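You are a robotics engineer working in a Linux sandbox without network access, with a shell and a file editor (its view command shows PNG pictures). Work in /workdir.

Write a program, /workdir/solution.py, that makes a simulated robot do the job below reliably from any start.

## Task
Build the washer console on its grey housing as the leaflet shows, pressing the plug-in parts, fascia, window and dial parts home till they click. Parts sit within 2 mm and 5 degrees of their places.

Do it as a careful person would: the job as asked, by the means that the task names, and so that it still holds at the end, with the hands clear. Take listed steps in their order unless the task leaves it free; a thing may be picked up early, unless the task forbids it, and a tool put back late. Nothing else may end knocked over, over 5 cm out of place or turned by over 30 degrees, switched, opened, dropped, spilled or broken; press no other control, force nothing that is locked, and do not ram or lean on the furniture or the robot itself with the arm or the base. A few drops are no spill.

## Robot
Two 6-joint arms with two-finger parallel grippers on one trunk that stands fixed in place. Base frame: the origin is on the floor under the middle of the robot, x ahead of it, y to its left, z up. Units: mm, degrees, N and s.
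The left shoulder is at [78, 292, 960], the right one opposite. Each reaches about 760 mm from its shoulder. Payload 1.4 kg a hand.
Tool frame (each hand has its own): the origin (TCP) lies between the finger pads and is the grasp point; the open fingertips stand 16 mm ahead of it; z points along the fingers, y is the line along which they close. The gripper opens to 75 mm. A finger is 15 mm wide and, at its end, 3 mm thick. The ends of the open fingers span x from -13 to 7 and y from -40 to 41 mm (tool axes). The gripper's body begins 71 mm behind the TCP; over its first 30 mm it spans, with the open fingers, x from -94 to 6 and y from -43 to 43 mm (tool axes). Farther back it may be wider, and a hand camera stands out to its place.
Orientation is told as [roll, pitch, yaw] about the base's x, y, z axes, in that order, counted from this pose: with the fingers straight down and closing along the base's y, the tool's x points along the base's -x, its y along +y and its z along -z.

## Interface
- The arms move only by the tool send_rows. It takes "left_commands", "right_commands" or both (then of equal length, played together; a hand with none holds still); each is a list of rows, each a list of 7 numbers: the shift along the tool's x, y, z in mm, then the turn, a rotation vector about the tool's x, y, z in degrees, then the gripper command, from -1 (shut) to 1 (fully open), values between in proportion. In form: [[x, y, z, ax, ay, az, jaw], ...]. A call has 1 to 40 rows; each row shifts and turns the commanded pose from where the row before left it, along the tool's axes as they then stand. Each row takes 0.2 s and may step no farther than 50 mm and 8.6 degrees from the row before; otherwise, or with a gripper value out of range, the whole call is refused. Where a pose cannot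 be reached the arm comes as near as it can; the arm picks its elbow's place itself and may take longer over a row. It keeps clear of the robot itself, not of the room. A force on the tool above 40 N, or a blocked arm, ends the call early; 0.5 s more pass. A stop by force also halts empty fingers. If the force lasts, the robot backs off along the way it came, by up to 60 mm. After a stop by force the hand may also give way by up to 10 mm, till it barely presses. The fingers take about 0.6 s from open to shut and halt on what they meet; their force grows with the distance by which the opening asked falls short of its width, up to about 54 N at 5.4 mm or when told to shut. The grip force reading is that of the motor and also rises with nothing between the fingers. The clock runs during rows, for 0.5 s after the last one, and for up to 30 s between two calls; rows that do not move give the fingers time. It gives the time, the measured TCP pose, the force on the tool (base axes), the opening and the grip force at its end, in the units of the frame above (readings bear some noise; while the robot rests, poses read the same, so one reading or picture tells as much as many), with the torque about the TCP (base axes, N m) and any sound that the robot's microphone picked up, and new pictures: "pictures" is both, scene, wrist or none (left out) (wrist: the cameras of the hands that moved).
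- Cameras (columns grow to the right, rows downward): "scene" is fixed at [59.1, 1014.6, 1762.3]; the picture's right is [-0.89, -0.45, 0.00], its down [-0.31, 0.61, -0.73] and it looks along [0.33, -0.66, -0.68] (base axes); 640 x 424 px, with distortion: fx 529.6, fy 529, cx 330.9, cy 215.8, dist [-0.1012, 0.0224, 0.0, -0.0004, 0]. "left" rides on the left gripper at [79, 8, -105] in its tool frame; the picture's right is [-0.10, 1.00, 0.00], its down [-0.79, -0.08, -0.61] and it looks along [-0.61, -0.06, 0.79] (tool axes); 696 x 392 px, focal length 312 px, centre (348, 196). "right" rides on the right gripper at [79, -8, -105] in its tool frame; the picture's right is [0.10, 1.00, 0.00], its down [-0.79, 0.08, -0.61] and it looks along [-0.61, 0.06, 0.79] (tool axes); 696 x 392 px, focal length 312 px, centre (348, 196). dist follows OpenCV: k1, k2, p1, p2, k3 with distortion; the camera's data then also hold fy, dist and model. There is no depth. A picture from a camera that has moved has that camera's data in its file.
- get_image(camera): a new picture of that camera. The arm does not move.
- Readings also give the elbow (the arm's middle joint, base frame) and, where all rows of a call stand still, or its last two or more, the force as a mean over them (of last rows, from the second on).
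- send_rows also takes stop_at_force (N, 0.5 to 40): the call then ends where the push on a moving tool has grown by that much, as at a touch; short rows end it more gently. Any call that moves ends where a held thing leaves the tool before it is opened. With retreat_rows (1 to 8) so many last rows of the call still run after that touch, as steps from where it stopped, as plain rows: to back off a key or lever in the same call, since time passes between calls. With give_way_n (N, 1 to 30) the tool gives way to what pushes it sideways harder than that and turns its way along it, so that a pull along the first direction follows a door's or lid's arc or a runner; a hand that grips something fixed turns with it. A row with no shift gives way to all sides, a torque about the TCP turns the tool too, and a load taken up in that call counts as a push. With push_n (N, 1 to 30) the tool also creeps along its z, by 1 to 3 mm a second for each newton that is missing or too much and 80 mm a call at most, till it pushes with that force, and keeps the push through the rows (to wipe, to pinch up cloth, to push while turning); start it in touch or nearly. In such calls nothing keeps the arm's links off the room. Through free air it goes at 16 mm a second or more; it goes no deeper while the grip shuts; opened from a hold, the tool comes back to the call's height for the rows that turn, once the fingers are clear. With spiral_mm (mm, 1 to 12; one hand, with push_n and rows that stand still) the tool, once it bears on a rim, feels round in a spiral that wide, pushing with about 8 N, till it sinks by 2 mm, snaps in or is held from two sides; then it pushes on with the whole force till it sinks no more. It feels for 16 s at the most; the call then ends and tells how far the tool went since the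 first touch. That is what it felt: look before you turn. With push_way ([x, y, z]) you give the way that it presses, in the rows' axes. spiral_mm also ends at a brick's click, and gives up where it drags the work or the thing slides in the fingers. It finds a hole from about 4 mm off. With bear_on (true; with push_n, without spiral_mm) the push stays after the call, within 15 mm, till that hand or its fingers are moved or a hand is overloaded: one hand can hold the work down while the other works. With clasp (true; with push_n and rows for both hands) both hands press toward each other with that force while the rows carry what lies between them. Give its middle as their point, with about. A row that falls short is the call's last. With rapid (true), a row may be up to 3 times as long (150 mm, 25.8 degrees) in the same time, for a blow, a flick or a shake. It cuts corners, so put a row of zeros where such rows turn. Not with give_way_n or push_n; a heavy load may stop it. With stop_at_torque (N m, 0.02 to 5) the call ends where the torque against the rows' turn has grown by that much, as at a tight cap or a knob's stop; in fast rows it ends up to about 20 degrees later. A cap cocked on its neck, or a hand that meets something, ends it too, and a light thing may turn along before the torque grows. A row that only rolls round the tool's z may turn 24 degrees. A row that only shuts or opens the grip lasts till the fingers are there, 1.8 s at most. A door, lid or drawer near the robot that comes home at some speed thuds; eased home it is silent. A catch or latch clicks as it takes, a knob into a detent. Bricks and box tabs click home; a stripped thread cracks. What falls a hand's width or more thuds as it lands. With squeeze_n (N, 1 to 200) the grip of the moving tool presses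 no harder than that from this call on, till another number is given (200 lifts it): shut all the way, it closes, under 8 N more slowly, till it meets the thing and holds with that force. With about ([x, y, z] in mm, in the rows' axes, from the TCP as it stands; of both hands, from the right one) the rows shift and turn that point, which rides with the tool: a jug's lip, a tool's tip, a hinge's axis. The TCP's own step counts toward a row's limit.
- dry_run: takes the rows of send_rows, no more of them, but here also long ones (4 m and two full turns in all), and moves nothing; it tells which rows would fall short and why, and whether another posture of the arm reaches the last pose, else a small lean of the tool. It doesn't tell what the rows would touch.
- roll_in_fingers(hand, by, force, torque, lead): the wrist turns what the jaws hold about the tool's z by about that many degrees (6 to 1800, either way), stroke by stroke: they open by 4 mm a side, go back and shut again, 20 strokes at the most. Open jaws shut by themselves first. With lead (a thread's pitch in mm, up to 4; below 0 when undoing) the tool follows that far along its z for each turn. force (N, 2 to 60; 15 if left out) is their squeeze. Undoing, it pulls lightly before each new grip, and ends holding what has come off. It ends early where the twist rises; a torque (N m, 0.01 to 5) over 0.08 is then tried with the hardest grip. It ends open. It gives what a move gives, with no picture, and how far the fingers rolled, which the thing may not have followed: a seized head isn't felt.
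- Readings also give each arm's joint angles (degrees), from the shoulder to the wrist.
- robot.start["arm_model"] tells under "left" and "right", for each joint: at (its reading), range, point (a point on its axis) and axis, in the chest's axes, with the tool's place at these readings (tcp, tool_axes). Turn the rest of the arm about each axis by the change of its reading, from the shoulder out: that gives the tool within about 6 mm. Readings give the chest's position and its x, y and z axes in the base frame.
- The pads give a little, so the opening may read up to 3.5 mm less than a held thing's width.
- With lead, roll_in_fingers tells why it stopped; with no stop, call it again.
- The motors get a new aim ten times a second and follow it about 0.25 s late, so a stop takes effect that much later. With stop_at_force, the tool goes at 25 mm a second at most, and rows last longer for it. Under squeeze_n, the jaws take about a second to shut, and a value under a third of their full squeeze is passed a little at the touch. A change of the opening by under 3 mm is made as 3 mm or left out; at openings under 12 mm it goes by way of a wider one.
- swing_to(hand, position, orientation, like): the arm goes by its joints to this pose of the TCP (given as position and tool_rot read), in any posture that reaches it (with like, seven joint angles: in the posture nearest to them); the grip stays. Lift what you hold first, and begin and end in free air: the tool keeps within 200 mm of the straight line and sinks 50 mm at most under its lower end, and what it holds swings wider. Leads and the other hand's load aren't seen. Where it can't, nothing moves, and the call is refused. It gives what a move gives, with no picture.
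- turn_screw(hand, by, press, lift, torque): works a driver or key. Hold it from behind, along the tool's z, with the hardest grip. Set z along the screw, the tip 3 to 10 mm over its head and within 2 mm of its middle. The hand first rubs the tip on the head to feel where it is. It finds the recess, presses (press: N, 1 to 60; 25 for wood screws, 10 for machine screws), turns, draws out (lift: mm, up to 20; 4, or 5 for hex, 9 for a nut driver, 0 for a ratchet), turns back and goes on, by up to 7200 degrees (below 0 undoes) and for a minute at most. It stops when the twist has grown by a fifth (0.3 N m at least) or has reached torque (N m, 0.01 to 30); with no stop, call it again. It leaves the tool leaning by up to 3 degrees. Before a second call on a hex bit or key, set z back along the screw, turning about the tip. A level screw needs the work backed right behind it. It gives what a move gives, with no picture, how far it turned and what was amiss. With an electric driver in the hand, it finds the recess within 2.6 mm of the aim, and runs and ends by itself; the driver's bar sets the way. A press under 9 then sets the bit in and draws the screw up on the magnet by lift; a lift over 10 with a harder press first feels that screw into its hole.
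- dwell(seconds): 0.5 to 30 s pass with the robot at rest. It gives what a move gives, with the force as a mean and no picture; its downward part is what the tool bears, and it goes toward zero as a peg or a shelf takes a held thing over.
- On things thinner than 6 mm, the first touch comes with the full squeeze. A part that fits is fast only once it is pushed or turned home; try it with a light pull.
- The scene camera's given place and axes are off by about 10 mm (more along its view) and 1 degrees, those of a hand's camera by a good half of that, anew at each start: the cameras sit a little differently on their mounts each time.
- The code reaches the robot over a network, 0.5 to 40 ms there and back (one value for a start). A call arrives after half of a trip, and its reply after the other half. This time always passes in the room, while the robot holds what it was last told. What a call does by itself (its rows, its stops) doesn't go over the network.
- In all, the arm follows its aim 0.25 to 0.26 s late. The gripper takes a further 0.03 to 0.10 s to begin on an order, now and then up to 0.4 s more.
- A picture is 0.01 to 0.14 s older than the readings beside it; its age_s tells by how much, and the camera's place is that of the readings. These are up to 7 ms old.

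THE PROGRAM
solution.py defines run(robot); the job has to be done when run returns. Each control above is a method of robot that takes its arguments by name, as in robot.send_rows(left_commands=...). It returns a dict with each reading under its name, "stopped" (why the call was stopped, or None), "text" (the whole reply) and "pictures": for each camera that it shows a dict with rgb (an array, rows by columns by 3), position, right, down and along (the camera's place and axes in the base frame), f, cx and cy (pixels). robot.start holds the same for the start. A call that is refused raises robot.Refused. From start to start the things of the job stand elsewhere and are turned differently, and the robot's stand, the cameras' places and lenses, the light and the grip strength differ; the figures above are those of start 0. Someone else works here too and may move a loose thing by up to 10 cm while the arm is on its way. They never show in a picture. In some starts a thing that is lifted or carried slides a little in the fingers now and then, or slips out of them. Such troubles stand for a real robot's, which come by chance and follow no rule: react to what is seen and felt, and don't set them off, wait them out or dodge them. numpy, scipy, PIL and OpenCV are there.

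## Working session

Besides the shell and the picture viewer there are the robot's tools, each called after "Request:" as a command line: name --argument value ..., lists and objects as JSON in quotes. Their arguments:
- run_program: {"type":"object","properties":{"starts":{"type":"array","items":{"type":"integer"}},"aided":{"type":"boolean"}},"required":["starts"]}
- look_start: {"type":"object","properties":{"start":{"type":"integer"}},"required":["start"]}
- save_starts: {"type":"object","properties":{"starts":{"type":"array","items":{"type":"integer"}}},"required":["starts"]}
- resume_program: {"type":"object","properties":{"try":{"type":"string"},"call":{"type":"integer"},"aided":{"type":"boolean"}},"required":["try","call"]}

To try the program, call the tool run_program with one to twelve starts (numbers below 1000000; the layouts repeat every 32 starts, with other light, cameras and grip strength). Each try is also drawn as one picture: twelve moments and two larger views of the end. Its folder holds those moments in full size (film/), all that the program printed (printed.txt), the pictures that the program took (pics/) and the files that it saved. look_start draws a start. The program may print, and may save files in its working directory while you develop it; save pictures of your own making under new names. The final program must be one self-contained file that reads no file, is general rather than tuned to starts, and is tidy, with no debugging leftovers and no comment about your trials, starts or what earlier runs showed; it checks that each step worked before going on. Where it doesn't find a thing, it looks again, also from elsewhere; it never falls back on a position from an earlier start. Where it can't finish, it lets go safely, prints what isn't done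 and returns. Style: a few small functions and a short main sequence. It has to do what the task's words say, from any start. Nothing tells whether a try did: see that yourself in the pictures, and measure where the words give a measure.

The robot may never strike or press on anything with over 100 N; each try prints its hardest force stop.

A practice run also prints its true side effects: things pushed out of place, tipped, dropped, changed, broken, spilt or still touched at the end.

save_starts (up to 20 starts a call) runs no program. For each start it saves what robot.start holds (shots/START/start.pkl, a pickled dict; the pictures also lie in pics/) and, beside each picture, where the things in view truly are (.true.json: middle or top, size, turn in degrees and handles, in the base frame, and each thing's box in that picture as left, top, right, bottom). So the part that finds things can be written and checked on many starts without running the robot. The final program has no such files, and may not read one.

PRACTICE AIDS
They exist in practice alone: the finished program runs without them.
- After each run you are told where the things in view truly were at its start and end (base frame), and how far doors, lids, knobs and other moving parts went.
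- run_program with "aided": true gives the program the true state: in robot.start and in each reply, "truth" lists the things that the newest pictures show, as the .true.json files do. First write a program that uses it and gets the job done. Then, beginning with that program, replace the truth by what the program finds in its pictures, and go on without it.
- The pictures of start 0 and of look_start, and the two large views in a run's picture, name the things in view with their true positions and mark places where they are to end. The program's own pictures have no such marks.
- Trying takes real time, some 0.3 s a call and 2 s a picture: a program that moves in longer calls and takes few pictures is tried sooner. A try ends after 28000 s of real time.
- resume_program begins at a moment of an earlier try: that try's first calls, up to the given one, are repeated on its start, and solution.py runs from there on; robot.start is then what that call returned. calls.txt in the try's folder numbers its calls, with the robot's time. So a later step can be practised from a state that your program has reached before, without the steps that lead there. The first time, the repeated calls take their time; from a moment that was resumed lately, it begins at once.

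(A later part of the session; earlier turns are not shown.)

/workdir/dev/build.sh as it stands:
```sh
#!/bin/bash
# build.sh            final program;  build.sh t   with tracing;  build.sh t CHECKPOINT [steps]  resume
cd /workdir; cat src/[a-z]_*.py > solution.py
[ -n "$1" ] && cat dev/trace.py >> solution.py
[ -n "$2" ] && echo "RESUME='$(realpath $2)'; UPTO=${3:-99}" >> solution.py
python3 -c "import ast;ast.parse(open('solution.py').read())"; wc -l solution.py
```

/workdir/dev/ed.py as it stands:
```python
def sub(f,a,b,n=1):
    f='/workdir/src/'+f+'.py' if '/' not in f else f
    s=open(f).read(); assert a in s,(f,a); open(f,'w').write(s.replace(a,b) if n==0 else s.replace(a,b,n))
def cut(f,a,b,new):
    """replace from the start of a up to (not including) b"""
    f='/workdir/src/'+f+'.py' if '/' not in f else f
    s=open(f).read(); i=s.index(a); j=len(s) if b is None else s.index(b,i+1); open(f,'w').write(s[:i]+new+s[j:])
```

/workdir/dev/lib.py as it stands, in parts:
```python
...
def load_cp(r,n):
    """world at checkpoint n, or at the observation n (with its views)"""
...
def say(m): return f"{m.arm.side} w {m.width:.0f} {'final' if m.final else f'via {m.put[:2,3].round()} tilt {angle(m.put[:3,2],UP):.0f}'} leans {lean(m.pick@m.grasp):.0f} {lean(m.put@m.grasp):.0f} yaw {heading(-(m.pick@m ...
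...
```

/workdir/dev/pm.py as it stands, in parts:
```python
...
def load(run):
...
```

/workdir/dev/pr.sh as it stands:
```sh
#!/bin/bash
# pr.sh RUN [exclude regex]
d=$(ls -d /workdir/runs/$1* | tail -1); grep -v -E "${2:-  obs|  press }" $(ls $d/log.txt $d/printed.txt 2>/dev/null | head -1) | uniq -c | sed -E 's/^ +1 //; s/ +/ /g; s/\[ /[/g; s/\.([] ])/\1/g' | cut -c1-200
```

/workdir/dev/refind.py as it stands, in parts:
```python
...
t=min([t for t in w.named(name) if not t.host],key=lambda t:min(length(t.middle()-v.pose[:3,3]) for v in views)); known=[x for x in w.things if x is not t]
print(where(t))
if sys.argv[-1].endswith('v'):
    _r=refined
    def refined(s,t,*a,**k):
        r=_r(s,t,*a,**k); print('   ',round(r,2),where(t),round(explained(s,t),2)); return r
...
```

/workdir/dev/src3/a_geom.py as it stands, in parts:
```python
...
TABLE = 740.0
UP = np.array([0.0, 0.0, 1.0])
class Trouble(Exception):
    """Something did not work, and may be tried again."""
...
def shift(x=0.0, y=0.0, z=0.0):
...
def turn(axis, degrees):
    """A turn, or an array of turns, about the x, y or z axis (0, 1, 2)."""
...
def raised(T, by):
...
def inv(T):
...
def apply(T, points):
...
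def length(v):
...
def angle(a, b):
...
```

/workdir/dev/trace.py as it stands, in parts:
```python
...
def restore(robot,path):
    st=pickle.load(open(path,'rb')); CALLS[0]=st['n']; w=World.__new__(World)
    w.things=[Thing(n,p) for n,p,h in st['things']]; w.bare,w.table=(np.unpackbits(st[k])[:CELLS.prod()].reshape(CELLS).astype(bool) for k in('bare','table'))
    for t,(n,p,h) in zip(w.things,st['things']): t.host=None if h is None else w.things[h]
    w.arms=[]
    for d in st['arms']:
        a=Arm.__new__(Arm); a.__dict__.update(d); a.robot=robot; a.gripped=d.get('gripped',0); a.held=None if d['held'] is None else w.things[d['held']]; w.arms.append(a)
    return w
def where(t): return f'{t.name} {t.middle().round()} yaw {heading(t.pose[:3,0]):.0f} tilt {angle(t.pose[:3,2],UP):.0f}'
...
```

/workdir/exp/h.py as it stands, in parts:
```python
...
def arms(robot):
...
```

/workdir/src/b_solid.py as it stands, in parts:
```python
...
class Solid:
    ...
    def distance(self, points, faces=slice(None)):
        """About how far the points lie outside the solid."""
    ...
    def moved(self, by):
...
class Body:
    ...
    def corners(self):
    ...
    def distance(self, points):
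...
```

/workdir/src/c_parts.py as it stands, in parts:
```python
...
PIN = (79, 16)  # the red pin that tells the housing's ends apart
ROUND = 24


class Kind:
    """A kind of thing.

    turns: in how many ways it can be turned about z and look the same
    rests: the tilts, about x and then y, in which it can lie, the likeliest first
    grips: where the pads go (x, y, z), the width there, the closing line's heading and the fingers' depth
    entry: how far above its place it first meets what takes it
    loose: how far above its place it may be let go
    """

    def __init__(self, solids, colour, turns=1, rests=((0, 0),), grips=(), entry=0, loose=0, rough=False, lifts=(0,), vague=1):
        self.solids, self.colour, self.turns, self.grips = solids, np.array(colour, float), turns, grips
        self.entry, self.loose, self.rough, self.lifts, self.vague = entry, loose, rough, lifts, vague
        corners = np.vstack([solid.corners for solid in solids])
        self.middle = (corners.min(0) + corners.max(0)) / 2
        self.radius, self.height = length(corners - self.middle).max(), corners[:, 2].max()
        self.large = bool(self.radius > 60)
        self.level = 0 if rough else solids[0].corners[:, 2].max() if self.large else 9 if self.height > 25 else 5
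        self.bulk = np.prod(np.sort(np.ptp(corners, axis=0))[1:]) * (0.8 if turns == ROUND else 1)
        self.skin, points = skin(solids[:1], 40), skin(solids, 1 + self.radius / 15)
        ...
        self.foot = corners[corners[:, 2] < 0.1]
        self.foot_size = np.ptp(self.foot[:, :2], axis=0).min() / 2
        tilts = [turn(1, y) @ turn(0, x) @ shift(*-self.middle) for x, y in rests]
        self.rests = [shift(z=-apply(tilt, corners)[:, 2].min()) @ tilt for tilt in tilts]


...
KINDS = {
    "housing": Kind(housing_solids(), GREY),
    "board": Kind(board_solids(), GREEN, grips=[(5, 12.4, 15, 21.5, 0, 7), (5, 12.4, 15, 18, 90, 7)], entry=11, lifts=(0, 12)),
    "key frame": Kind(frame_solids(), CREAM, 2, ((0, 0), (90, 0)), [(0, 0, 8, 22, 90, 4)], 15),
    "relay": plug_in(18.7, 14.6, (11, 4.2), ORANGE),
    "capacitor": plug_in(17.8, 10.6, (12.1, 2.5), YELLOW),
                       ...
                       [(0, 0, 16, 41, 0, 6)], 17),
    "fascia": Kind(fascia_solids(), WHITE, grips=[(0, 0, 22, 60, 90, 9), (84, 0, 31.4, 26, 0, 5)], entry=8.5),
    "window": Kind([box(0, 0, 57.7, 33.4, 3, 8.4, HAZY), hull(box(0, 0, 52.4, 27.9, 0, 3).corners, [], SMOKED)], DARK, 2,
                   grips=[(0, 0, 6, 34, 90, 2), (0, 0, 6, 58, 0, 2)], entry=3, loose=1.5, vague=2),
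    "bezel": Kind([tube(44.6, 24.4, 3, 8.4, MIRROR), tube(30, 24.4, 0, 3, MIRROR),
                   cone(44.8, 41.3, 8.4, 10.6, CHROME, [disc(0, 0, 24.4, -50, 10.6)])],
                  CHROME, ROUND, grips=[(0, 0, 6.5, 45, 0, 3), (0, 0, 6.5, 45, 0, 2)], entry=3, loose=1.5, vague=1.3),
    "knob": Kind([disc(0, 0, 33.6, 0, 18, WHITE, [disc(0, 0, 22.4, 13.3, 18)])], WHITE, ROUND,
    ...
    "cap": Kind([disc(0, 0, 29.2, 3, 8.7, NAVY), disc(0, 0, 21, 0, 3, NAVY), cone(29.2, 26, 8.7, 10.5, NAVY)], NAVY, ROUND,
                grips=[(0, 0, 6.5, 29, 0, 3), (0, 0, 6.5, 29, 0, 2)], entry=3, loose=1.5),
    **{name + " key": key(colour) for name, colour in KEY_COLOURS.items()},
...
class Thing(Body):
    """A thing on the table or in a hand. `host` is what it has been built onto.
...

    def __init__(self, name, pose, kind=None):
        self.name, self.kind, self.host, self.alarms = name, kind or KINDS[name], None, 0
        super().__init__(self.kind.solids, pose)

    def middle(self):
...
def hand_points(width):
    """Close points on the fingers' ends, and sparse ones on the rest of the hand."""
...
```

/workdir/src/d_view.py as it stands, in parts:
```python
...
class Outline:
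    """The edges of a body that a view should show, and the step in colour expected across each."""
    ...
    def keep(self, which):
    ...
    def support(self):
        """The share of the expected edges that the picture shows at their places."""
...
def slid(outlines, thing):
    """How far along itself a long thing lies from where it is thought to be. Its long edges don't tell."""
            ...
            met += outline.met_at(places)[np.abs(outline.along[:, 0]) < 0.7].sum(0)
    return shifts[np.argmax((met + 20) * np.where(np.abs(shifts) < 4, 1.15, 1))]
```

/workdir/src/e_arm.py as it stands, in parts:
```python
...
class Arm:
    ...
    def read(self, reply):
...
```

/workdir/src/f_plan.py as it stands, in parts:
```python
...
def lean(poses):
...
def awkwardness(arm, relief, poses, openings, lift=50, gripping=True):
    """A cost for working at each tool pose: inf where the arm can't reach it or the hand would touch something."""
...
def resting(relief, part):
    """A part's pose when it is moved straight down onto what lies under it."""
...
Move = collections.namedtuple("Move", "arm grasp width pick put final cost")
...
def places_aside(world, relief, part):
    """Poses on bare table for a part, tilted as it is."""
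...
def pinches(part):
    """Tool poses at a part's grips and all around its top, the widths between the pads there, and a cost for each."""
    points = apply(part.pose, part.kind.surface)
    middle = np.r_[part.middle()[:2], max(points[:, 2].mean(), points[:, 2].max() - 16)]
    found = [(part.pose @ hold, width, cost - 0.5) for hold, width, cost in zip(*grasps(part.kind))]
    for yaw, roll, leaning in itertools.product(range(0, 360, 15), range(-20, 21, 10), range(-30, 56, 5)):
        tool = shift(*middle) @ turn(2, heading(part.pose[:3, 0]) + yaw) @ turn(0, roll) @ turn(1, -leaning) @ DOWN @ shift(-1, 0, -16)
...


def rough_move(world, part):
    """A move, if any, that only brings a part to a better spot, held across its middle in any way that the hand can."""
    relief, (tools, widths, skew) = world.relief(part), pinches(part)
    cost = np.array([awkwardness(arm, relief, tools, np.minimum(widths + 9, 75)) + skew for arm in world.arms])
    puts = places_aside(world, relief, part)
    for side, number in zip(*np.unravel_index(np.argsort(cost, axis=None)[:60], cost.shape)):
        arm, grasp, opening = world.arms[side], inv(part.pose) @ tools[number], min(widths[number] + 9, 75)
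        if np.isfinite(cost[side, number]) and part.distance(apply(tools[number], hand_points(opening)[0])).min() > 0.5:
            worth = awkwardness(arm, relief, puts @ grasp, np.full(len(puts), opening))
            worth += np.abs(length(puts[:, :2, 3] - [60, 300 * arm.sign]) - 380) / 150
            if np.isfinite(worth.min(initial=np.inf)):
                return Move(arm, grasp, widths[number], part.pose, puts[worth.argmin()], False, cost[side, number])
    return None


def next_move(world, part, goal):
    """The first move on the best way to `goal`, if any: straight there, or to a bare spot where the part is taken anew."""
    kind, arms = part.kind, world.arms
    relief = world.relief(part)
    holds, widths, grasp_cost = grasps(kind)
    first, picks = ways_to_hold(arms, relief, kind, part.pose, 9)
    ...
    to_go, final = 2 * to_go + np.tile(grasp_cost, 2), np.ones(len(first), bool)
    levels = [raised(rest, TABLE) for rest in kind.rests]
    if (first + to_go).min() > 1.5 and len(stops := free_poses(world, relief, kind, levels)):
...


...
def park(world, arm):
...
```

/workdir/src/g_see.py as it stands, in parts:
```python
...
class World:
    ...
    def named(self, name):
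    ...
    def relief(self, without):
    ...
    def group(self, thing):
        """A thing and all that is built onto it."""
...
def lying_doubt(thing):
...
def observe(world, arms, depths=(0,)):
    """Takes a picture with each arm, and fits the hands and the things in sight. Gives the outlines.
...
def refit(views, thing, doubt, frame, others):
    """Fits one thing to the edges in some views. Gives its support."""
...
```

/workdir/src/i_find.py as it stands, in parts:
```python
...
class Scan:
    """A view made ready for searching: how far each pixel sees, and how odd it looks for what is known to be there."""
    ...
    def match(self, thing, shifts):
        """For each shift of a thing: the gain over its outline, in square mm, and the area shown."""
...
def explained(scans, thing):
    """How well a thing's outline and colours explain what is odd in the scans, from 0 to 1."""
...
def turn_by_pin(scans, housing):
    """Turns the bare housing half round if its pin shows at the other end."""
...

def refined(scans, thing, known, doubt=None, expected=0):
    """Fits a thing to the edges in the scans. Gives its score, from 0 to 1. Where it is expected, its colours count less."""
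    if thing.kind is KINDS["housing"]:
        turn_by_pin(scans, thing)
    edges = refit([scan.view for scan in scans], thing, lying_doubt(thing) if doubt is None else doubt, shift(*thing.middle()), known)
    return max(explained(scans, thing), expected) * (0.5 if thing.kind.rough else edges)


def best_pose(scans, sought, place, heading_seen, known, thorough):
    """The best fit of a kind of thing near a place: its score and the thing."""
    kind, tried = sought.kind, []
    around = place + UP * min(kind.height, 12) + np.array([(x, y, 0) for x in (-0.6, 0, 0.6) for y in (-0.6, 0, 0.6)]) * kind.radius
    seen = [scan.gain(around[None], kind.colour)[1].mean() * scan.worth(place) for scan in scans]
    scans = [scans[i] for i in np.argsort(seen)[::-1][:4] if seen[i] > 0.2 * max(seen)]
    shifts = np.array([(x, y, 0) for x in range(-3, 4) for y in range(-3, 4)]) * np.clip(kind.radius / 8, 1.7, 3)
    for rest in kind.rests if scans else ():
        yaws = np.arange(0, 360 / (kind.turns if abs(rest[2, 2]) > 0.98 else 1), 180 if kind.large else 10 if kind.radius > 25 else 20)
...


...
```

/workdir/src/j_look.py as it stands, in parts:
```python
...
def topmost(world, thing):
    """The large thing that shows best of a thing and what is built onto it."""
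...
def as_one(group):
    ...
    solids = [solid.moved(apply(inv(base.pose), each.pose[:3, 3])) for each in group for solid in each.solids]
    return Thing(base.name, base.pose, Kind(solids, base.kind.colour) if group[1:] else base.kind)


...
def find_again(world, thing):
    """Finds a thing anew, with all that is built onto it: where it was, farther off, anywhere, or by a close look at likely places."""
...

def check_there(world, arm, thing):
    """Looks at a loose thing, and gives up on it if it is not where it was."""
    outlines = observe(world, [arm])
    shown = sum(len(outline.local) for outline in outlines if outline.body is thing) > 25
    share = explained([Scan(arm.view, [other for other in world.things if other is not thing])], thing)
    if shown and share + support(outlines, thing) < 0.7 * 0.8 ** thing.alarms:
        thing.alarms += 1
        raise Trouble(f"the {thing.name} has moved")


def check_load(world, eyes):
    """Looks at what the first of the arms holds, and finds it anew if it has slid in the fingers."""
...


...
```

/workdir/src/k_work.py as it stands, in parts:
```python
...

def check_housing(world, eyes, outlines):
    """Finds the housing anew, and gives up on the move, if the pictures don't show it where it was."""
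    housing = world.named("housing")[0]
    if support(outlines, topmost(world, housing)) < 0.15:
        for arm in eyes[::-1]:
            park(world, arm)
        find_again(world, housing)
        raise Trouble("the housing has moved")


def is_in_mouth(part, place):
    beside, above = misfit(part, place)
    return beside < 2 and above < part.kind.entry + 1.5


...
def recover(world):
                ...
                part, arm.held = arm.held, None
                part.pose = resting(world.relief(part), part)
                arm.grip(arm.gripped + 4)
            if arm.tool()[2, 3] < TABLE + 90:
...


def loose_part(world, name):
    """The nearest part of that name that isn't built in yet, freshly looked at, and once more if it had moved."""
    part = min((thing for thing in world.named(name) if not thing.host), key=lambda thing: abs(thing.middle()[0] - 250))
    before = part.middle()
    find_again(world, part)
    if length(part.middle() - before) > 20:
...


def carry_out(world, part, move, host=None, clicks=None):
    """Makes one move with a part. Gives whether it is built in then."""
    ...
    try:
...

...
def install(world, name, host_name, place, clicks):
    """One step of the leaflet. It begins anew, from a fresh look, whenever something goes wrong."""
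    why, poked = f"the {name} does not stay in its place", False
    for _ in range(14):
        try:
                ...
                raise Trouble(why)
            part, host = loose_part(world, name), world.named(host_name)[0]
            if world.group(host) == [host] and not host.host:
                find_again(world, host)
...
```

```bash
cd /workdir; python3 - <<'E'
import sys; sys.path.insert(0,'dev')
from ed import *
cut('i_find','def refined','def best_pose','''def refined(scans, thing, known, doubt=None, expected=0):
    """Fits a thing to the edges in the scans. Gives its score, from 0 to 1. Where it is expected, its colours count less."""
    views, fits = [scan.view for scan in scans], []
    for _ in range(2):
        if thing.kind is KINDS["housing"]:
            turn_by_pin(scans, thing)
        edges = refit(views, thing, lying_doubt(thing) if doubt is None else doubt, shift(*thing.middle()), known)
        fits.append((max(explained(scans, thing), expected) * (0.5 if thing.kind.rough else edges), thing.pose))
        if not thing.kind.long or not (by := slid([Outline(view, thing, known) for view in views], thing)):
            break
        thing.pose = thing.pose @ shift(by)
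    score, thing.pose = max(fits, key=lambda pair: pair[0])
    return score


''')
sub('d_view','''    return shifts[np.argmax((met + 20) * np.where(np.abs(shifts) < 4, 1.15, 1))]''','''    by = shifts[np.argmax((met + 20) * np.where(np.abs(shifts) < 4, 1.15, 1))]
    return by if abs(by) >= 4 else 0''')
sub('c_parts','''        self.large = bool(self.radius > 60)
''','''        self.large = bool(self.radius > 60)
        self.long = self.large and np.ptp(corners[:, 1]) < 70
''')
cut('j_look','def check_there','def check_load','''def check_there(world, arm, thing):
    """Looks at a loose thing, and gives up on it if it is not where it was."""
    outlines = observe(world, [arm])
    shown, edges = sum(len(outline.local) for outline in outlines if outline.body is thing) > 25, support(outlines, thing)
    share = explained([Scan(arm.view, [other for other in world.things if other is not thing])], thing)
    if shown and edges + max(share, edges / 2) < 0.7 * 0.8 ** thing.alarms or thing.kind.long and thing.alarms < 2 and slid(outlines, thing):
        thing.alarms += 1
        raise Trouble(f"the {thing.name} has moved")


''')
cut('k_work','def check_housing','def is_in_mouth','''def check_housing(world, eyes, outlines):
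    """Finds the housing anew, and gives up on the move, if the pictures don't show it where it was."""
    housing = world.named("housing")[0]
    top = topmost(world, housing)
    if support(outlines, top) < 0.15 or housing.alarms < 2 and slid(outlines, top):
        housing.alarms += 1
        for arm in eyes[::-1]:
            park(world, arm)
        find_again(world, housing)
        raise Trouble("the housing has moved")


''')
cut('k_work','def loose_part','def carry_out','''def locate(world, part):
    """Takes a fresh look at a loose part, and one more if it had moved."""
    before = part.middle()
    find_again(world, part)
    if length(part.middle() - before) > 20:
        find_again(world, part)


''')
sub('k_work','''    why, poked = f"the {name} does not stay in its place", False
''','''    part = min((thing for thing in world.named(name) if not thing.host), key=lambda thing: abs(thing.middle()[0] - 250))
    host, why, poked = world.named(host_name)[0], f"the {name} does not stay in its place", False
''')
sub('k_work','''            part, host = loose_part(world, name), world.named(host_name)[0]
''','''            locate(world, part)
''')
# poses after a fall
sub('c_parts','''    rests: the tilts, about x and then y, in which it can lie, the likeliest first
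''','''    rests: the tilts, about x and then y, in which it can lie, the likeliest first
    falls: more tilts, in which a fall may leave it, or from which it topples upright
''')
sub('c_parts','''def __init__(self, solids, colour, turns=1, rests=((0, 0),), grips=(), entry=0, loose=0, rough=False, lifts=(0,), vague=1):''',
'''def __init__(self, solids, colour, turns=1, rests=((0, 0),), grips=(), entry=0, loose=0, rough=False, lifts=(0,), vague=1, falls=()):''')
sub('c_parts','''        tilts = [turn(1, y) @ turn(0, x) @ shift(*-self.middle) for x, y in rests]
        self.rests = [shift(z=-apply(tilt, corners)[:, 2].min()) @ tilt for tilt in tilts]
''','''        tilts = [turn(1, y) @ turn(0, x) @ shift(*-self.middle) for x, y in (*rests, *falls)]
        self.all_rests = [shift(z=-apply(tilt, corners)[:, 2].min()) @ tilt for tilt in tilts]
        self.rests = self.all_rests[:len(rests)]
''')
sub('c_parts','''entry=11, lifts=(0, 12)),''','''entry=11, lifts=(0, 12),
                  falls=((-96, 0),)),''')
sub('c_parts','''(84, 0, 31.4, 26, 0, 5)], entry=8.5),''','''(84, 0, 31.4, 26, 0, 5)], entry=8.5,
                   falls=((90, 0), (-90, 0))),''')
sub('c_parts','''entry=3, loose=1.5, vague=2),''','''entry=3, loose=1.5, vague=2, falls=FLIPPED),''')
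sub('c_parts','''entry=3, loose=1.5, vague=1.3),''','''entry=3, loose=1.5, vague=1.3, falls=FLIPPED),''')
sub('c_parts','''(0, 0, 6.5, 29, 0, 2)], entry=3, loose=1.5),''','''(0, 0, 6.5, 29, 0, 2)], entry=3, loose=1.5, falls=FLIPPED),''')
sub('c_parts','''ROUND = 24
''','''ROUND = 24
FLIPPED = ((180, 0), (70, 0))
''')
sub('c_parts','''    def __init__(self, name, pose, kind=None):
        self.name, self.kind, self.host, self.alarms = name, kind or KINDS[name], None, 0
''','''    def __init__(self, name, pose, kind=None, fallen=False):
        self.name, self.kind, self.fallen, self.host, self.alarms = name, kind or KINDS[name], fallen, None, 0
''')
sub('j_look','''if group[1:] else base.kind)''','''if group[1:] else base.kind, base.fallen)''')
sub('i_find','''    for rest in kind.rests if scans else ():''','''    for rest in (kind.all_rests if sought.fallen else kind.rests) if scans else ():''')
sub('f_plan','''    levels = [raised(rest, TABLE) for rest in kind.rests]''','''    levels = [raised(rest, TABLE) for rest in (kind.all_rests if part.pose[2, 2] < -0.5 else kind.rests)]''')
sub('k_work','''                part.pose = resting(world.relief(part), part)
                arm.grip''','''                part.pose, part.fallen = resting(world.relief(part), part), True
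                arm.grip''')
sub('dev/refind.py','print(where(t))','print(where(t)); t.fallen=True')
E
export OMP_NUM_THREADS=1; python3 dev/refind.py 054_start21 board 30 107 111 114v; python3 dev/refind.py 054_start23 housing 30 125 129 132v;  python3 dev/refind.py 054_start23 fascia 30 2110 2114 2117v; ls runs/054_start23/my | grep -E "^(21[01]|23[67]|24[56]|26[56]).*r.jpg" | tr '\n' ' '; ls runs/054_start25/my | grep -E "^(20[012]|21[234]|24[89]|250).*r.jpg" | tr '\n' ' '
```

```text
board [478. 103. 764.] yaw -87 tilt 4
    0.06 board [478. 103. 764.] yaw -87 tilt 3 0.0
    0.05 board [471.  96. 772.] yaw -86 tilt 28 0.0
    0.12 board [485. 107. 769.] yaw -86 tilt 64 0.0
    0.05 board [474. 112. 768.] yaw -87 tilt 26 0.0
    0.03 board [474. 101. 781.] yaw -85 tilt 44 0.0
    0.31 board [474. 106. 762.] yaw -86 tilt 95 0.75
    0.31 board [474. 106. 762.] yaw -86 tilt 95 0.75
    0.31 board [474. 106. 762.] yaw -86 tilt 95 0.75
    0.31 board [474. 106. 762.] yaw -86 tilt 95 0.75
    0.13 board [472. 108. 766.] yaw -86 tilt 95 0.61
    0.07 board [455. 104. 764.] yaw 94 tilt 85 0.62
    0.12 board [467. 108. 774.] yaw -90 tilt 94 0.66
    0.31 board [474. 106. 762.] yaw -86 tilt 95 0.75
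    0.31 board [474. 106. 762.] yaw -86 tilt 95 0.75
    0.12 board [468. 107. 772.] yaw -89 tilt 94 0.66
    0.17 board [473. 106. 766.] yaw -88 tilt 94 0.77
    0.08 board [472.  58. 772.] yaw -87 tilt 97 0.58
    0.26 board [474. 107. 762.] yaw -86 tilt 95 0.74
    0.31 board [474. 106. 762.] yaw -86 tilt 95 0.75
    0.31 board [474. 106. 762.] yaw -86 tilt 95 0.75
    0.22 board [474. 105. 763.] yaw -86 tilt 98 0.76
    0.15 board [471. 113. 767.] yaw -86 tilt 95 0.67
    0.07 board [455. 105. 764.] yaw 94 tilt 85 0.61
    0.1 board [469.  95. 772.] yaw -87 tilt 94 0.58
[(0.27, 'board [474. 106. 762.] yaw -86 tilt 95'), (0.27, 'board [474. 106. 762.] yaw -86 tilt 95'), (0.26, 'board [474. 106. 762.] yaw -86 tilt 95'), (0.11, 'board [485. 107. 769.] yaw -86 tilt 64'), (0.09, 'board [469.  95. 772.] yaw -87 tilt 94'), (0.07, 'board [472.  58. 772.] yaw -87 tilt 97'), (0.06, 'board [478. 103. 764.] yaw -87 tilt 3')] 9.572928428649902
housing [414. -69. 748.] yaw -87 tilt 0
    0.67 housing [411. -29. 749.] yaw -87 tilt 0 0.96
[(0.67, 'housing [411. -29. 749.] yaw -87 tilt 0')] 0.8227822780609131
2101r.jpg 2111r.jpg 2114r.jpg 2117r.jpg 2368r.jpg 2372r.jpg 2376r.jpg 2454r.jpg 2458r.jpg 2462r.jpg 2466r.jpg 2657r.jpg 2660r.jpg 2664r.jpg 2667r.jpg 2001r.jpg 2004r.jpg 2007r.jpg 2010r.jpg 2014r.jpg 2018r.jpg 2021r.jpg 2025r.jpg 2124r.jpg 2127r.jpg 2130r.jpg 2133r.jpg 2136r.jpg 2139r.jpg 2142r.jpg 2145r.jpg 2148r.jpg 2483r.jpg 2487r.jpg 2490r.jpg 2493r.jpg 2496r.jpg 2499r.jpg 2502r.jpg 2506r.jpg 2509r.jpg Traceback (most recent call last):
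  File "/workdir/dev/refind.py", line 5, in <module>
    w=load_cp(run,int(n.rstrip('v'))); views.append(w.view)
                                                    ^^^^^^
AttributeError: 'World' object has no attribute 'view'
```

```bash
cd /workdir; export OMP_NUM_THREADS=1; python3 dev/refind.py 054_start23 fascia 30 2111 2114 2117v | tail -3 | cut -c1-200
for a in "23 window 2368 2372 2376" "23 bezel 2454 2458 2462" "23 cap 2657 2660 2664" "25 window 2004 2007 2010" "25 window 2014 2018 2021" "25 bezel 2133 2136 2139" "25 bezel 2142 2145 2148" "25 cap 2493 2496 2499" "25 cap 2502 2506 2509"; do set -- $a; echo "== $a"; python3 dev/refind.py 054_start$1 $2 100 $3 $4 $5v | python3 -c "
import sys,re
b={}
for l in sys.stdin:
    m=re.match(r' +([\d.]+) .*tilt (\d+)',l)
    if m: k=round(int(m[2])/60); b[k]=max(b.get(k,0),float(m[1]))
    last=l
print(b,last[:90])"; done
cat > dev/flip.py <<'E'
exec(open('/workdir/dev/lib.py').read())
w=load_cp('054_start21',114); b=w.named('board')[0]; h=w.named('housing')[0]
b.pose=shift(474,106,740)@turn(2,-86)@b.kind.all_rests[1]; print(where(b))
def go(p,goal):
    for _ in range(4):
        t=time.time(); m=next_move(w,p,goal); print('   ',where(p),'->',m and (say(m),round(m.cost,1)),round(time.time()-t,1))
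        if not m or m.final: break
        p.pose=m.put
        if 40<angle(p.pose[:3,2],UP)<80: p.pose=shift(*p.middle()[:2],740)@p.kind.rests[0]
go(b,h.pose@shift(0,0,8))
w=load_cp('054_start25',1957); f=w.named('fascia')[0]
for n,goal in (('window',f.pose@shift(46,0,30.2)),('bezel',f.pose@shift(110,0,30)),('cap',f.pose@shift(110,0,50))):
    p=w.named(n)[0]; keep=p.pose
    for xy in ((600,-130),(400,-200)):
        p.pose=shift(*xy,740)@turn(2,20)@p.kind.all_rests[1]; print(n); go(p,goal)
    p.pose=keep
w=load_cp('054_start25',1803); f=w.named('fascia')[0]; h=w.named('housing')[0]; keep=f.middle()
for r in f.kind.all_rests[1:]:
    f.pose=shift(*keep[:2],740)@turn(2,-90)@r; print('fascia'); go(f,h.pose@shift(0,0,3.3))
E
python3 dev/flip.py
```

```text
fascia [557. 213. 757.] yaw -94 tilt 0
    0.63 fascia [554. 172. 757.] yaw -93 tilt 0 0.97
[(0.63, 'fascia [554. 172. 757.] yaw -93 tilt 0')] 0.7461631298065186
== 23 window 2368 2372 2376
{0: 0.51, 1: 0.11, 3: 0.2} [(0.44, 'window [ 444. -290.  757.] yaw 142 tilt 1'), (0.17, 'window [ 294. -170.  744.] y
== 23 bezel 2454 2458 2462
{0: 0.47, 3: 0.22} [(0.47, 'bezel [ 517. -265.  745.] yaw -0 tilt 0'), (0.12, 'bezel [ 511. -257.  746.] yaw 
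== 23 cap 2657 2660 2664
{0: 0.41, 3: 0.32} [(0.41, 'cap [ 530. -324.  745.] yaw -0 tilt 0'), (0.02, 'cap [ 517. -299.  746.] yaw -44 
== 25 window 2004 2007 2010
{0: 0.43, 3: 0.41, 1: 0.13} [(0.43, 'window [ 562. -247.  756.] yaw -87 tilt 0'), (0.17, 'window [ 414. -126.  744.] y
== 25 window 2014 2018 2021
{0: 0.42, 3: 0.37, 1: 0.1} [(0.4, 'window [ 561. -248.  757.] yaw 94 tilt 0'), (0.37, 'window [ 561. -247.  757.] yaw
== 25 bezel 2133 2136 2139
{0: 0.53, 3: 0.36} [(0.53, 'bezel [621. -21. 745.] yaw -0 tilt 0'), (0.07, 'bezel [579. -11. 746.] yaw -17 ti
== 25 bezel 2142 2145 2148
{0: 0.53, 3: 0.25} [(0.53, 'bezel [620. -21. 745.] yaw -1 tilt 1'), (0.51, 'bezel [620. -21. 745.] yaw 0 tilt
== 25 cap 2493 2496 2499
{0: 0.5, 3: 0.4} [(0.5, 'cap [ 422. -248.  745.] yaw 0 tilt 0'), (0.01, 'cap [ 434. -228.  745.] yaw -109 t
== 25 cap 2502 2506 2509
{0: 0.34, 3: 0.2} [(0.34, 'cap [ 422. -248.  745.] yaw -0 tilt 0'), (0.34, 'cap [ 422. -248.  745.] yaw -0 t
board [474. 106. 763.] yaw -86 tilt 96
    board [474. 106. 763.] yaw -86 tilt 96 -> None 2.4
window
    window [ 600. -130.  744.] yaw 20 tilt 180 -> ('right w 33 via [ 440. -360.] tilt 180 leans 25 25 yaw 20', np.float64(1.0)) 3.3
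    window [ 440. -360.  744.] yaw -70 tilt 180 -> ('right w 34 via [332. -36.] tilt 180 leans 0 0 yaw -70', np.float64(0.3)) 3.1
    window [332. -36. 744.] yaw 20 tilt 180 -> ('right w 34 via [332. -36.] tilt 180 leans 0 0 yaw 20', np.float64(0.3)) 3.2
    window [332. -36. 744.] yaw 20 tilt 180 -> ('right w 34 via [332. -36.] tilt 180 leans 0 0 yaw 20', np.float64(0.3)) 3.0
window
    window [ 400. -200.  744.] yaw 20 tilt 180 -> ('right w 34 via [332. -36.] tilt 180 leans 0 0 yaw 20', np.float64(0.3)) 2.9
    window [332. -36. 744.] yaw 20 tilt 180 -> ('right w 34 via [332. -36.] tilt 180 leans 0 0 yaw 20', np.float64(0.3)) 2.7
    window [332. -36. 744.] yaw 20 tilt 180 -> ('right w 34 via [332. -36.] tilt 180 leans 0 0 yaw 20', np.float64(0.3)) 2.9
    window [332. -36. 744.] yaw 20 tilt 180 -> ('right w 34 via [332. -36.] tilt 180 leans 0 0 yaw 20', np.float64(0.3)) 3.1
bezel
    bezel [ 600. -130.  745.] yaw 20 tilt 180 -> ('right w 42 via [ 440. -372.] tilt 180 leans 30 30 yaw -25', np.float64(1.3)) 3.7
    bezel [ 440. -372.  745.] yaw -25 tilt 180 -> ('right w 45 via [332. -36.] tilt 180 leans 0 0 yaw 65', np.float64(-0.2)) 3.8
    bezel [332. -36. 745.] yaw -85 tilt 180 -> ('right w 45 via [332. -36.] tilt 180 leans 0 0 yaw 5', np.float64(-0.2)) 3.9
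    bezel [332. -36. 745.] yaw -85 tilt 180 -> ('right w 45 via [332. -36.] tilt 180 leans 0 0 yaw 5', np.float64(-0.2)) 4.2
bezel
    bezel [ 400. -200.  745.] yaw 20 tilt 180 -> ('right w 45 via [ 440. -372.] tilt 180 leans 0 0 yaw 110', np.float64(-0.2)) 4.1
    bezel [ 440. -372.  745.] yaw -175 tilt 180 -> ('right w 45 via [332. -36.] tilt 180 leans 0 0 yaw -85', np.float64(-0.2)) 4.0
    bezel [332. -36. 745.] yaw -85 tilt 180 -> ('right w 45 via [332. -36.] tilt 180 leans 0 0 yaw 5', np.float64(-0.2)) 4.5
    bezel [332. -36. 745.] yaw -85 tilt 180 -> ('right w 45 via [332. -36.] tilt 180 leans 0 0 yaw 5', np.float64(-0.2)) 4.1
cap
    cap [ 600. -130.  745.] yaw 20 tilt 180 -> ('right w 29 via [332. -36.] tilt 180 leans 25 25 yaw 20', np.float64(0.9)) 4.4
    cap [332. -36. 745.] yaw 110 tilt 180 -> ('left w 29 via [320.   0.] tilt 180 leans 0 0 yaw -160', np.float64(-0.1)) 4.7
    cap [320.  -0. 745.] yaw -55 tilt 180 -> ('left w 29 via [320.   0.] tilt 180 leans 0 0 yaw 35', np.float64(-0.2)) 4.6
    cap [320.   0. 745.] yaw -55 tilt 180 -> ('left w 29 via [320.   0.] tilt 180 leans 0 0 yaw 35', np.float64(-0.2)) 4.6
cap
    cap [ 400. -200.  745.] yaw 20 tilt 180 -> ('right w 29 via [332. -36.] tilt 180 leans 0 0 yaw 110', np.float64(-0.2)) 4.4
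    cap [332. -36. 745.] yaw -85 tilt 180 -> ('right w 29 via [332. -36.] tilt 180 leans 0 0 yaw 5', np.float64(-0.2)) 4.5
    cap [332. -36. 745.] yaw -85 tilt 180 -> ('right w 29 via [332. -36.] tilt 180 leans 0 0 yaw 5', np.float64(-0.2)) 4.6
    cap [332. -36. 745.] yaw -85 tilt 180 -> ('right w 29 via [332. -36.] tilt 180 leans 0 0 yaw 5', np.float64(-0.2)) 4.6
fascia
    fascia [595. -47. 770.] yaw -90 tilt 90 -> ('right w 33 via [ 424. -462.] tilt 90 leans 55 55 yaw 90', np.float64(0.3)) 1.3
    fascia [ 440. -462.  770.] yaw 90 tilt 90 -> ('right w 33 via [ 424. -462.] tilt 90 leans 50 50 yaw -90', np.float64(0.2)) 1.0
    fascia [ 440. -462.  770.] yaw 90 tilt 90 -> ('right w 33 via [ 424. -462.] tilt 90 leans 50 50 yaw -90', np.float64(0.2)) 1.0
    fascia [ 440. -462.  770.] yaw 90 tilt 90 -> ('right w 33 via [ 424. -462.] tilt 90 leans 50 50 yaw -90', np.float64(0.2)) 1.0
fascia
    fascia [595. -47. 770.] yaw -90 tilt 90 -> ('right w 33 via [ 418. -442.] tilt 90 leans 55 55 yaw 90', np.float64(0.3)) 0.9
    fascia [ 404. -450.  770.] yaw 120 tilt 90 -> ('right w 26 via [ 440. -422.] tilt 90 leans 45 45 yaw 30', np.float64(0.1)) 1.0
    fascia [ 440. -438.  770.] yaw -180 tilt 90 -> ('right w 26 via [ 440. -474.] tilt 0 leans 40 50 yaw -90', np.float64(0.3)) 0.4
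    fascia [ 440. -474.  756.] yaw -90 tilt 0 -> ('right w 60 final leans 5 5 yaw 90', np.float64(0.3)) 0.1
```

```bash
cd /workdir; python3 - <<'E'
import sys; sys.path.insert(0,'dev')
from ed import *
sub('c_parts',', falls=FLIPPED','',0)
sub('c_parts','FLIPPED = ((180, 0), (70, 0))\n','')
sub('c_parts','in which a fall may leave it, or from which it topples upright','in which a fall may leave it')
sub('f_plan','(kind.all_rests if part.pose[2, 2] < -0.5 else kind.rests)]','kind.rests]')
cut('f_plan','def rough_move','def next_move','''def rough_move(world, part):
    """A move, if any, that only brings a part to a better spot, held across its middle in any way that the hand can.

    A long part that stands on its edge is set down tipped, so that it comes to lie flat.
    """
    relief, (tools, widths, skew) = world.relief(part), pinches(part)
    cost = np.array([awkwardness(arm, relief, tools, np.minimum(widths + 9, 75)) + skew for arm in world.arms])
    tip = -42 * np.round(part.pose[2, 1] / 1.7) * part.kind.long
    puts = places_aside(world, relief, Thing(part.name, part.pose @ turn(0, tip)))
    for side, number in zip(*np.unravel_index(np.argsort(cost, axis=None)[:60], cost.shape)):
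        arm, grasp, opening = world.arms[side], inv(part.pose) @ tools[number], min(widths[number] + 9, 75)
        if np.isfinite(cost[side, number]) and part.distance(apply(tools[number], hand_points(opening)[0])).min() > 0.5:
            worth = awkwardness(arm, relief, puts @ grasp, np.full(len(puts), opening), gripping=not tip)
            worth += np.abs(length(puts[:, :2, 3] - [60, 300 * arm.sign]) - 380) / 150
            if np.isfinite(worth.min(initial=np.inf)):
                return Move(arm, grasp, widths[number], part.pose, puts[worth.argmin()], False, cost[side, number])
    return None


''')
cut('dev/flip.py',"w=load_cp('054_start25',1957)","w=load_cp('054_start25',1803)",'''p=w.named('key frame')[0]; p.pose=shift(560,330,740)@turn(2,30)@p.kind.rests[1]; go(p,h.pose@shift(-63,-11,10))
tools,widths,skew=pinches(b); r=w.relief(b); c=np.array([awkwardness(a,r,tools,np.minimum(widths+9,75))+skew for a in w.arms]); o=np.argsort(c,axis=None)[:8]; print(c.ravel()[o],widths[o%len(widths)],len(places_aside(w,r,b)))
''')
E
export OMP_NUM_THREADS=1;python3 dev/flip.py
```

```text
board [474. 106. 763.] yaw -86 tilt 96
    board [474. 106. 763.] yaw -86 tilt 96 -> None 2.2
    key frame [560. 330. 751.] yaw 30 tilt 90 -> ('left w 12 via [376. 448.] tilt 48 leans 10 43 yaw 30', np.float64(0.6)) 1.0
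    key frame [380. 450. 746.] yaw 0 tilt 0 -> ('left w 22 final leans 5 5 yaw -0', np.float64(0.0)) 0.1
[-0.88 -0.88 -0.87 -0.86 -0.84 -0.84 -0.84 -0.83] [4. 4. 4. 4. 4. 4. 4. 4.] 50
fascia
    fascia [595. -47. 770.] yaw -90 tilt 90 -> ('right w 33 via [ 428. -474.] tilt 48 leans 55 65 yaw 90', np.float64(0.3)) 1.3
    fascia [ 440. -474.  756.] yaw 0 tilt 0 -> ('right w 60 final leans 5 5 yaw -0', np.float64(0.0)) 0.1
fascia
    fascia [595. -47. 770.] yaw -90 tilt 90 -> ('right w 33 via [ 415. -444.] tilt 48 leans 55 65 yaw 90', np.float64(0.3)) 1.0
    fascia [ 404. -450.  756.] yaw 0 tilt 0 -> ('right w 60 final leans 5 5 yaw -0', np.float64(0.0)) 0.1
```

```bash
cd /workdir; cat > dev/flip2.py <<'E'
exec(open('/workdir/dev/lib.py').read())
w=load_cp('054_start21',114); b=w.named('board')[0]; h=w.named('housing')[0]
b.pose=shift(474,106,740)@turn(2,-86)@b.kind.all_rests[1]
tools,widths,skew=pinches(b); r=w.relief(b); c=np.array([awkwardness(a,r,tools,np.minimum(widths+9,75))+skew for a in w.arms])
tip = -42 * np.round(b.pose[2, 1] / 1.7); puts=places_aside(w,r,Thing('board',b.pose@turn(0,tip))); print(tip,len(puts),angle(puts[0][:3,2],UP))
for s,n in list(zip(*np.unravel_index(np.argsort(c,axis=None)[:60],c.shape)))[::5]:
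    g=inv(b.pose)@tools[n]; print(s,widths[n],round(c[s,n],2),g[:3,3],round(lean(tools[n])),b.distance(apply(tools[n],hand_points(widths[n]+9)[0])).min(),awkwardness(w.arms[s],r,puts@g,np.full(len(puts),widths[n]+9),gripping=False).min())
E
OMP_NUM_THREADS=1 python3 dev/flip2.py
```

```text
42.0 50 54.00000000000001
0 4.0 -0.88 [ -2.48 -17.25   0.47] 20 -0.4216393199847277 0.0312675973263247
0 4.0 -0.84 [ -6.36 -15.3    0.67] 45 -0.4089629814348419 0.03167759845722234
0 4.0 -0.81 [  1.87 -17.39   0.45] 5 -1.539245918475284 0.10249565427966918
1 4.0 -0.75 [  4.92 -16.29   0.57] 35 -1.283156538255421 0.007487621234896308
0 4.0 -0.72 [ -4.36 -16.57   0.54] 20 -0.9446359161649842 0.07704670936377145
0 4.0 -0.7 [ -2.72 -17.19   0.48] 10 -1.542250797971637 0.009508771061611668
0 5.0 -0.68 [ -5.83 -16.94   0.76] 15 -0.882416344994863 0.010526074411645523
0 6.0 -0.66 [  3.03 -17.6    1.25] 0 -1.307814765677842 0.060215068654067734
0 6.0 -0.66 [  2.19 -17.62   1.02] 5 -1.0084542936400749 0.056978328083417094
0 8.0 -0.64 [ -1.96 -17.51   1.58] 5 -1.4537716871225146 0.4187755726703242
0 6.0 -0.62 [ -2.19 -17.62   1.02] 5 -1.2580799015894735 0.015358527390398063
0 4.0 -0.6 [ -8.49 -17.41   0.45] 45 -1.0887851259822847 0.027395959779798543
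```

```bash
cd /workdir; python3 - <<'E'
import sys; sys.path.insert(0,'dev')
from ed import *
cut('f_plan','''    for side, number in zip(*np.unravel_index(np.argsort(cost, axis=None)[:60]''','def next_move','''    ranked = np.c_[np.unravel_index(np.argsort(cost, axis=None), cost.shape)][:np.isfinite(cost).sum()]
    clear = (pair for pair in ranked if part.distance(apply(tools[pair[1]], hand_points(openings[pair[1]])[0])).min() > 0.5)
    for side, number in itertools.islice(clear, 60):
        arm, grasp = world.arms[side], inv(part.pose) @ tools[number]
        worth = awkwardness(arm, relief, puts @ grasp, np.full(len(puts), openings[number]), gripping=not tip)
        worth += np.abs(length(puts[:, :2, 3] - [60, 300 * arm.sign]) - 380) / 150
        if np.isfinite(worth.min(initial=np.inf)):
            return Move(arm, grasp, widths[number], part.pose, puts[worth.argmin()], False, cost[side, number])
    return None


''')
sub('f_plan','''    cost = np.array([awkwardness(arm, relief, tools, np.minimum(widths + 9, 75)) + skew for arm in world.arms])
    tip = -42 * np.round(part.pose[2, 1] / 1.7) * part.kind.long
''','''    openings, tip = np.minimum(widths + 9, 75), -42 * np.round(part.pose[2, 1] / 1.7) * part.kind.long
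    cost = np.array([awkwardness(arm, relief, tools, openings) + skew for arm in world.arms])
''')
sub('f_plan','''    middle = np.r_[part.middle()[:2], max(points[:, 2].mean(), points[:, 2].max() - 16)]
''','''    middle = np.r_[part.middle()[:2], max(points[:, 2].mean(), points[:, 2].max() - 16)]
    middle += part.pose[:3, 0] * 24 * (part.name == "board")
''')
E
export OMP_NUM_THREADS=1;python3 dev/flip.py
cat > dev/mkcp.py <<'E'
# mkcp.py RUN call [fallen name]: makes a checkpoint from the state saved at an observation
import sys,glob,pickle
d=sorted(glob.glob(f'/workdir/runs/{sys.argv[1]}*'))[-1]; n=int(sys.argv[2])
cps=sorted(int(f.split('cp_')[1][:-4]) for f in glob.glob(d+'/cp_*.pkl')); st=pickle.load(open(f'{d}/cp_{max(c for c in cps if c<=n)}.pkl','rb'))
st.update(pickle.load(open(f'{d}/my/{n:04d}.pkl','rb'))); st['fallen']=sys.argv[3:]; pickle.dump(st,open(f'/workdir/dev/made_{n}.pkl','wb'))
E
python3 - <<'E'
import sys; sys.path.insert(0,'/workdir/dev')
from ed import *
sub('dev/trace.py',"w.things=[Thing(n,p) for n,p,h in st['things']]","w.things=[Thing(n,p,None,n in st.get('fallen',())) for n,p,h in st['things']]")
E
python3 dev/mkcp.py 054_start21 107 board; dev/build.sh t dev/made_107.pkl 1
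```

```text
board [474. 106. 763.] yaw -86 tilt 96
    board [474. 106. 763.] yaw -86 tilt 96 -> ('left w 4 via [388. 506.] tilt 54 leans 30 50 yaw -86', np.float64(-1.0)) 2.1
    board [380. 510. 751.] yaw 0 tilt 0 -> ('left w 18 final leans 15 15 yaw -0', np.float64(0.0)) 0.1
    key frame [560. 330. 751.] yaw 30 tilt 90 -> ('left w 12 via [436. 186.] tilt 48 leans 10 43 yaw 30', np.float64(0.6)) 1.0
    key frame [440. 186. 746.] yaw 0 tilt 0 -> ('left w 22 final leans 0 0 yaw -0', np.float64(0.0)) 0.1
[-0.42 -0.42 -0.42 -0.42 -0.41 -0.41 -0.41 -0.41] [18.  18.  18.  18.  18.  18.  18.  21.5] 40
fascia
    fascia [595. -47. 770.] yaw -90 tilt 90 -> ('right w 33 via [ 428. -474.] tilt 48 leans 55 65 yaw 90', np.float64(0.3)) 1.3
    fascia [ 440. -474.  756.] yaw 0 tilt 0 -> ('right w 60 final leans 5 5 yaw -0', np.float64(0.0)) 0.1
fascia
    fascia [595. -47. 770.] yaw -90 tilt 90 -> ('right w 33 via [ 415. -444.] tilt 48 leans 55 65 yaw 90', np.float64(0.3)) 0.9
    fascia [ 404. -450.  756.] yaw 0 tilt 0 -> ('right w 60 final leans 5 5 yaw -0', np.float64(0.0)) 0.1
2281 solution.py
```

Request:
resume_program --try "054_start21" --call 107 --aided true

```text
start 21: the program ran to its end; ended at 625 s after 157 calls; force stops 0; side effects: none; picture: runs/055_start21/film.png
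truly, at the start (base frame, mm): console housing middle [515.0, 109.0, 749.0], turned -88.0 degrees; circuit board middle [372.0, 114.0, 763.0], turned -88.0 degrees; key frame middle [716.0, 422.0, 746.0], turned 1.0 degrees; red push key middle [355.0, -61.0, 755.0], turned -89.0 degrees; blue push key middle [310.0, 311.0, 755.0], turned 56.0 degrees; grey push key middle [408.0, 329.0, 755.0], turned -144.0 degrees; grey push key middle [398.0, -52.0, 755.0], turned 67.0 degrees; grey push key middle [409.0, 292.0, 755.0], turned -51.0 degrees; green push key middle [366.0, 297.0, 755.0], turned 79.0 degrees; light ring middle [705.0, 162.0, 751.0], turned 42.0 degrees; console fascia middle [605.0, 100.0, 756.0], turned -90.0 degrees; relay middle [435.0, 75.0, 747.0], turned 144.0 degrees; relay middle [305.0, 5.0, 747.0], turned 152.0 degrees; film capacitor middle [304.0, 185.0, 745.0], turned 70.0 degrees; buzzer middle [316.0, 272.0, 748.0], turned 107.0 degrees; time display middle [479.0, 511.0, 746.0], turned -66.0 degrees
truly, at the end (base frame, mm): console housing middle [520.0, 110.0, 749.0], turned -87.0 degrees; circuit board middle [520.0, 110.0, 759.0], turned -87.0 degrees; key frame middle [716.0, 422.0, 746.0], turned 1.0 degrees; blue push key middle [310.0, 311.0, 755.0], turned 56.0 degrees; grey push key middle [408.0, 329.0, 755.0], turned -144.0 degrees; grey push key middle [409.0, 292.0, 755.0], turned -51.0 degrees; green push key middle [366.0, 297.0, 755.0], turned 79.0 degrees; light ring middle [705.0, 162.0, 751.0], turned 42.0 degrees; console fascia middle [605.0, 100.0, 756.0], turned -90.0 degrees; relay middle [435.0, 75.0, 747.0], turned 144.0 degrees; relay middle [305.0, 5.0, 747.0], turned 152.0 degrees; film capacitor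 middle [304.0, 185.0, 745.0], turned 70.0 degrees; buzzer middle [316.0, 272.0, 748.0], turned 107.0 degrees; time display middle [479.0, 511.0, 746.0], turned -66.0 degrees; selector rotor middle [687.0, -40.0, 750.0], turned -171.0 degrees; display window middle [588.0, -201.0, 754.0], turned -85.0 degrees
cpu 63 real 285 mem 245; 131 the board has moved
```

```bash
cd /workdir; dev/pr.sh 055 | grep -v "clear way" | cut -c1-150 | head -60
```

```text
 117 found board [474 106 762] yaw -86 tilt 95 moved 8.5 94 best 0.40
 127 found housing [515 108 749] yaw -88 tilt 0 moved 0.3 0 best 0.67
 127 MOVE board left w 3 cost -1.0 via [388 506] tilt 53 leans 30 50
 131 TROUBLE the board has moved
 131 there edges 0.46 share 0.00 moved [0.7 0.1 -0.1]
 134 recovered
 144 found board [474 106 762] yaw -86 tilt 95 moved 1.4 0 best 0.38
 154 found housing [515 108 749] yaw -88 tilt 0 moved 0.1 0 best 0.66
 154 MOVE board right w 3 cost -0.9 via [432 -370] tilt 53 leans 45 58
 160 there edges 0.49 share 0.83 moved [1 -2.2 -0.5]
 166 there edges 0.46 share 0.78 moved [0.2 -2.1 0.6]
 168 shut 1.50
 170 taken w 1.50 in hand [0.5 -0.8 -0.7 2.3 -0 -2.2]
 173 guess 0.57 [0.8 -0.2 -0.1 -0 -0.1 -0 ]
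 173 load [1 0.5 -1.1 0.7 0.4 -0.9] sup 0.56 base 0.00 w 1.50
 191 found board [440 -363 753] yaw 154 tilt 1 moved 22.6 53 best 0.38
 202 found board [439 -363 752] yaw 154 tilt 0 moved 0.9 1 best 0.47
 214 found housing [519 109 749] yaw -87 tilt 0 moved 1.5 0 best 0.69
 214 MOVE board right w 18 cost 0.4 final leans 50 50
 220 there edges 0.59 share 0.97 moved [1.9 0.3 -0.8]
 227 there edges 0.46 share 0.94 moved [1.4 -0.1 0.3]
 229 shut 17.70
 231 taken w 17.70 in hand [0.6 0.1 -0.6 -0.2 0.3 0.2]
 236 watcher [-237 -0.4 127.6]
 238 guess 0.50 [-0 0 -0 -0 -0 -0]
 238 load [0.2 -0 -0.6 0.4 -0 -0.1] sup 0.50 base 0.53 w 17.70
 242 lined [2.1 -0.3 -3.4 -0.2 -0.2 0.1]
 245 misfit fit_in [1.9 4.9] [-0.4 1 4.5 0.6 0 -0.3]
 248 guess 0.51 [-0 -0 -0 -0 0 -0]
 248 load [-0.2 0.1 0.6 -0 -0.1 0.4] sup 0.51 base 0.48 w 17.70
 252 lined [0.5 -2.2 -3.9 -0.2 -0.6 0 ]
 255 misfit fit_in [1.3 1.6] [-0.4 0.5 0.4 -0.7 -0.4 -0.3]
 260 guess 0.60 [-0 0 -0 -0.1 -0 -0 ]
 260 misfit is_seated [0.9 -0 ] [-0.4 0.7 -0.1 -0.1 -0 -0.1]
 262 CHECKPOINT DONE board cpu 63 real 282 mem 245
```

```bash
cd /workdir; dev/build.sh t; cp solution.py dev/sol_056.py
```

```text
2280 solution.py
```

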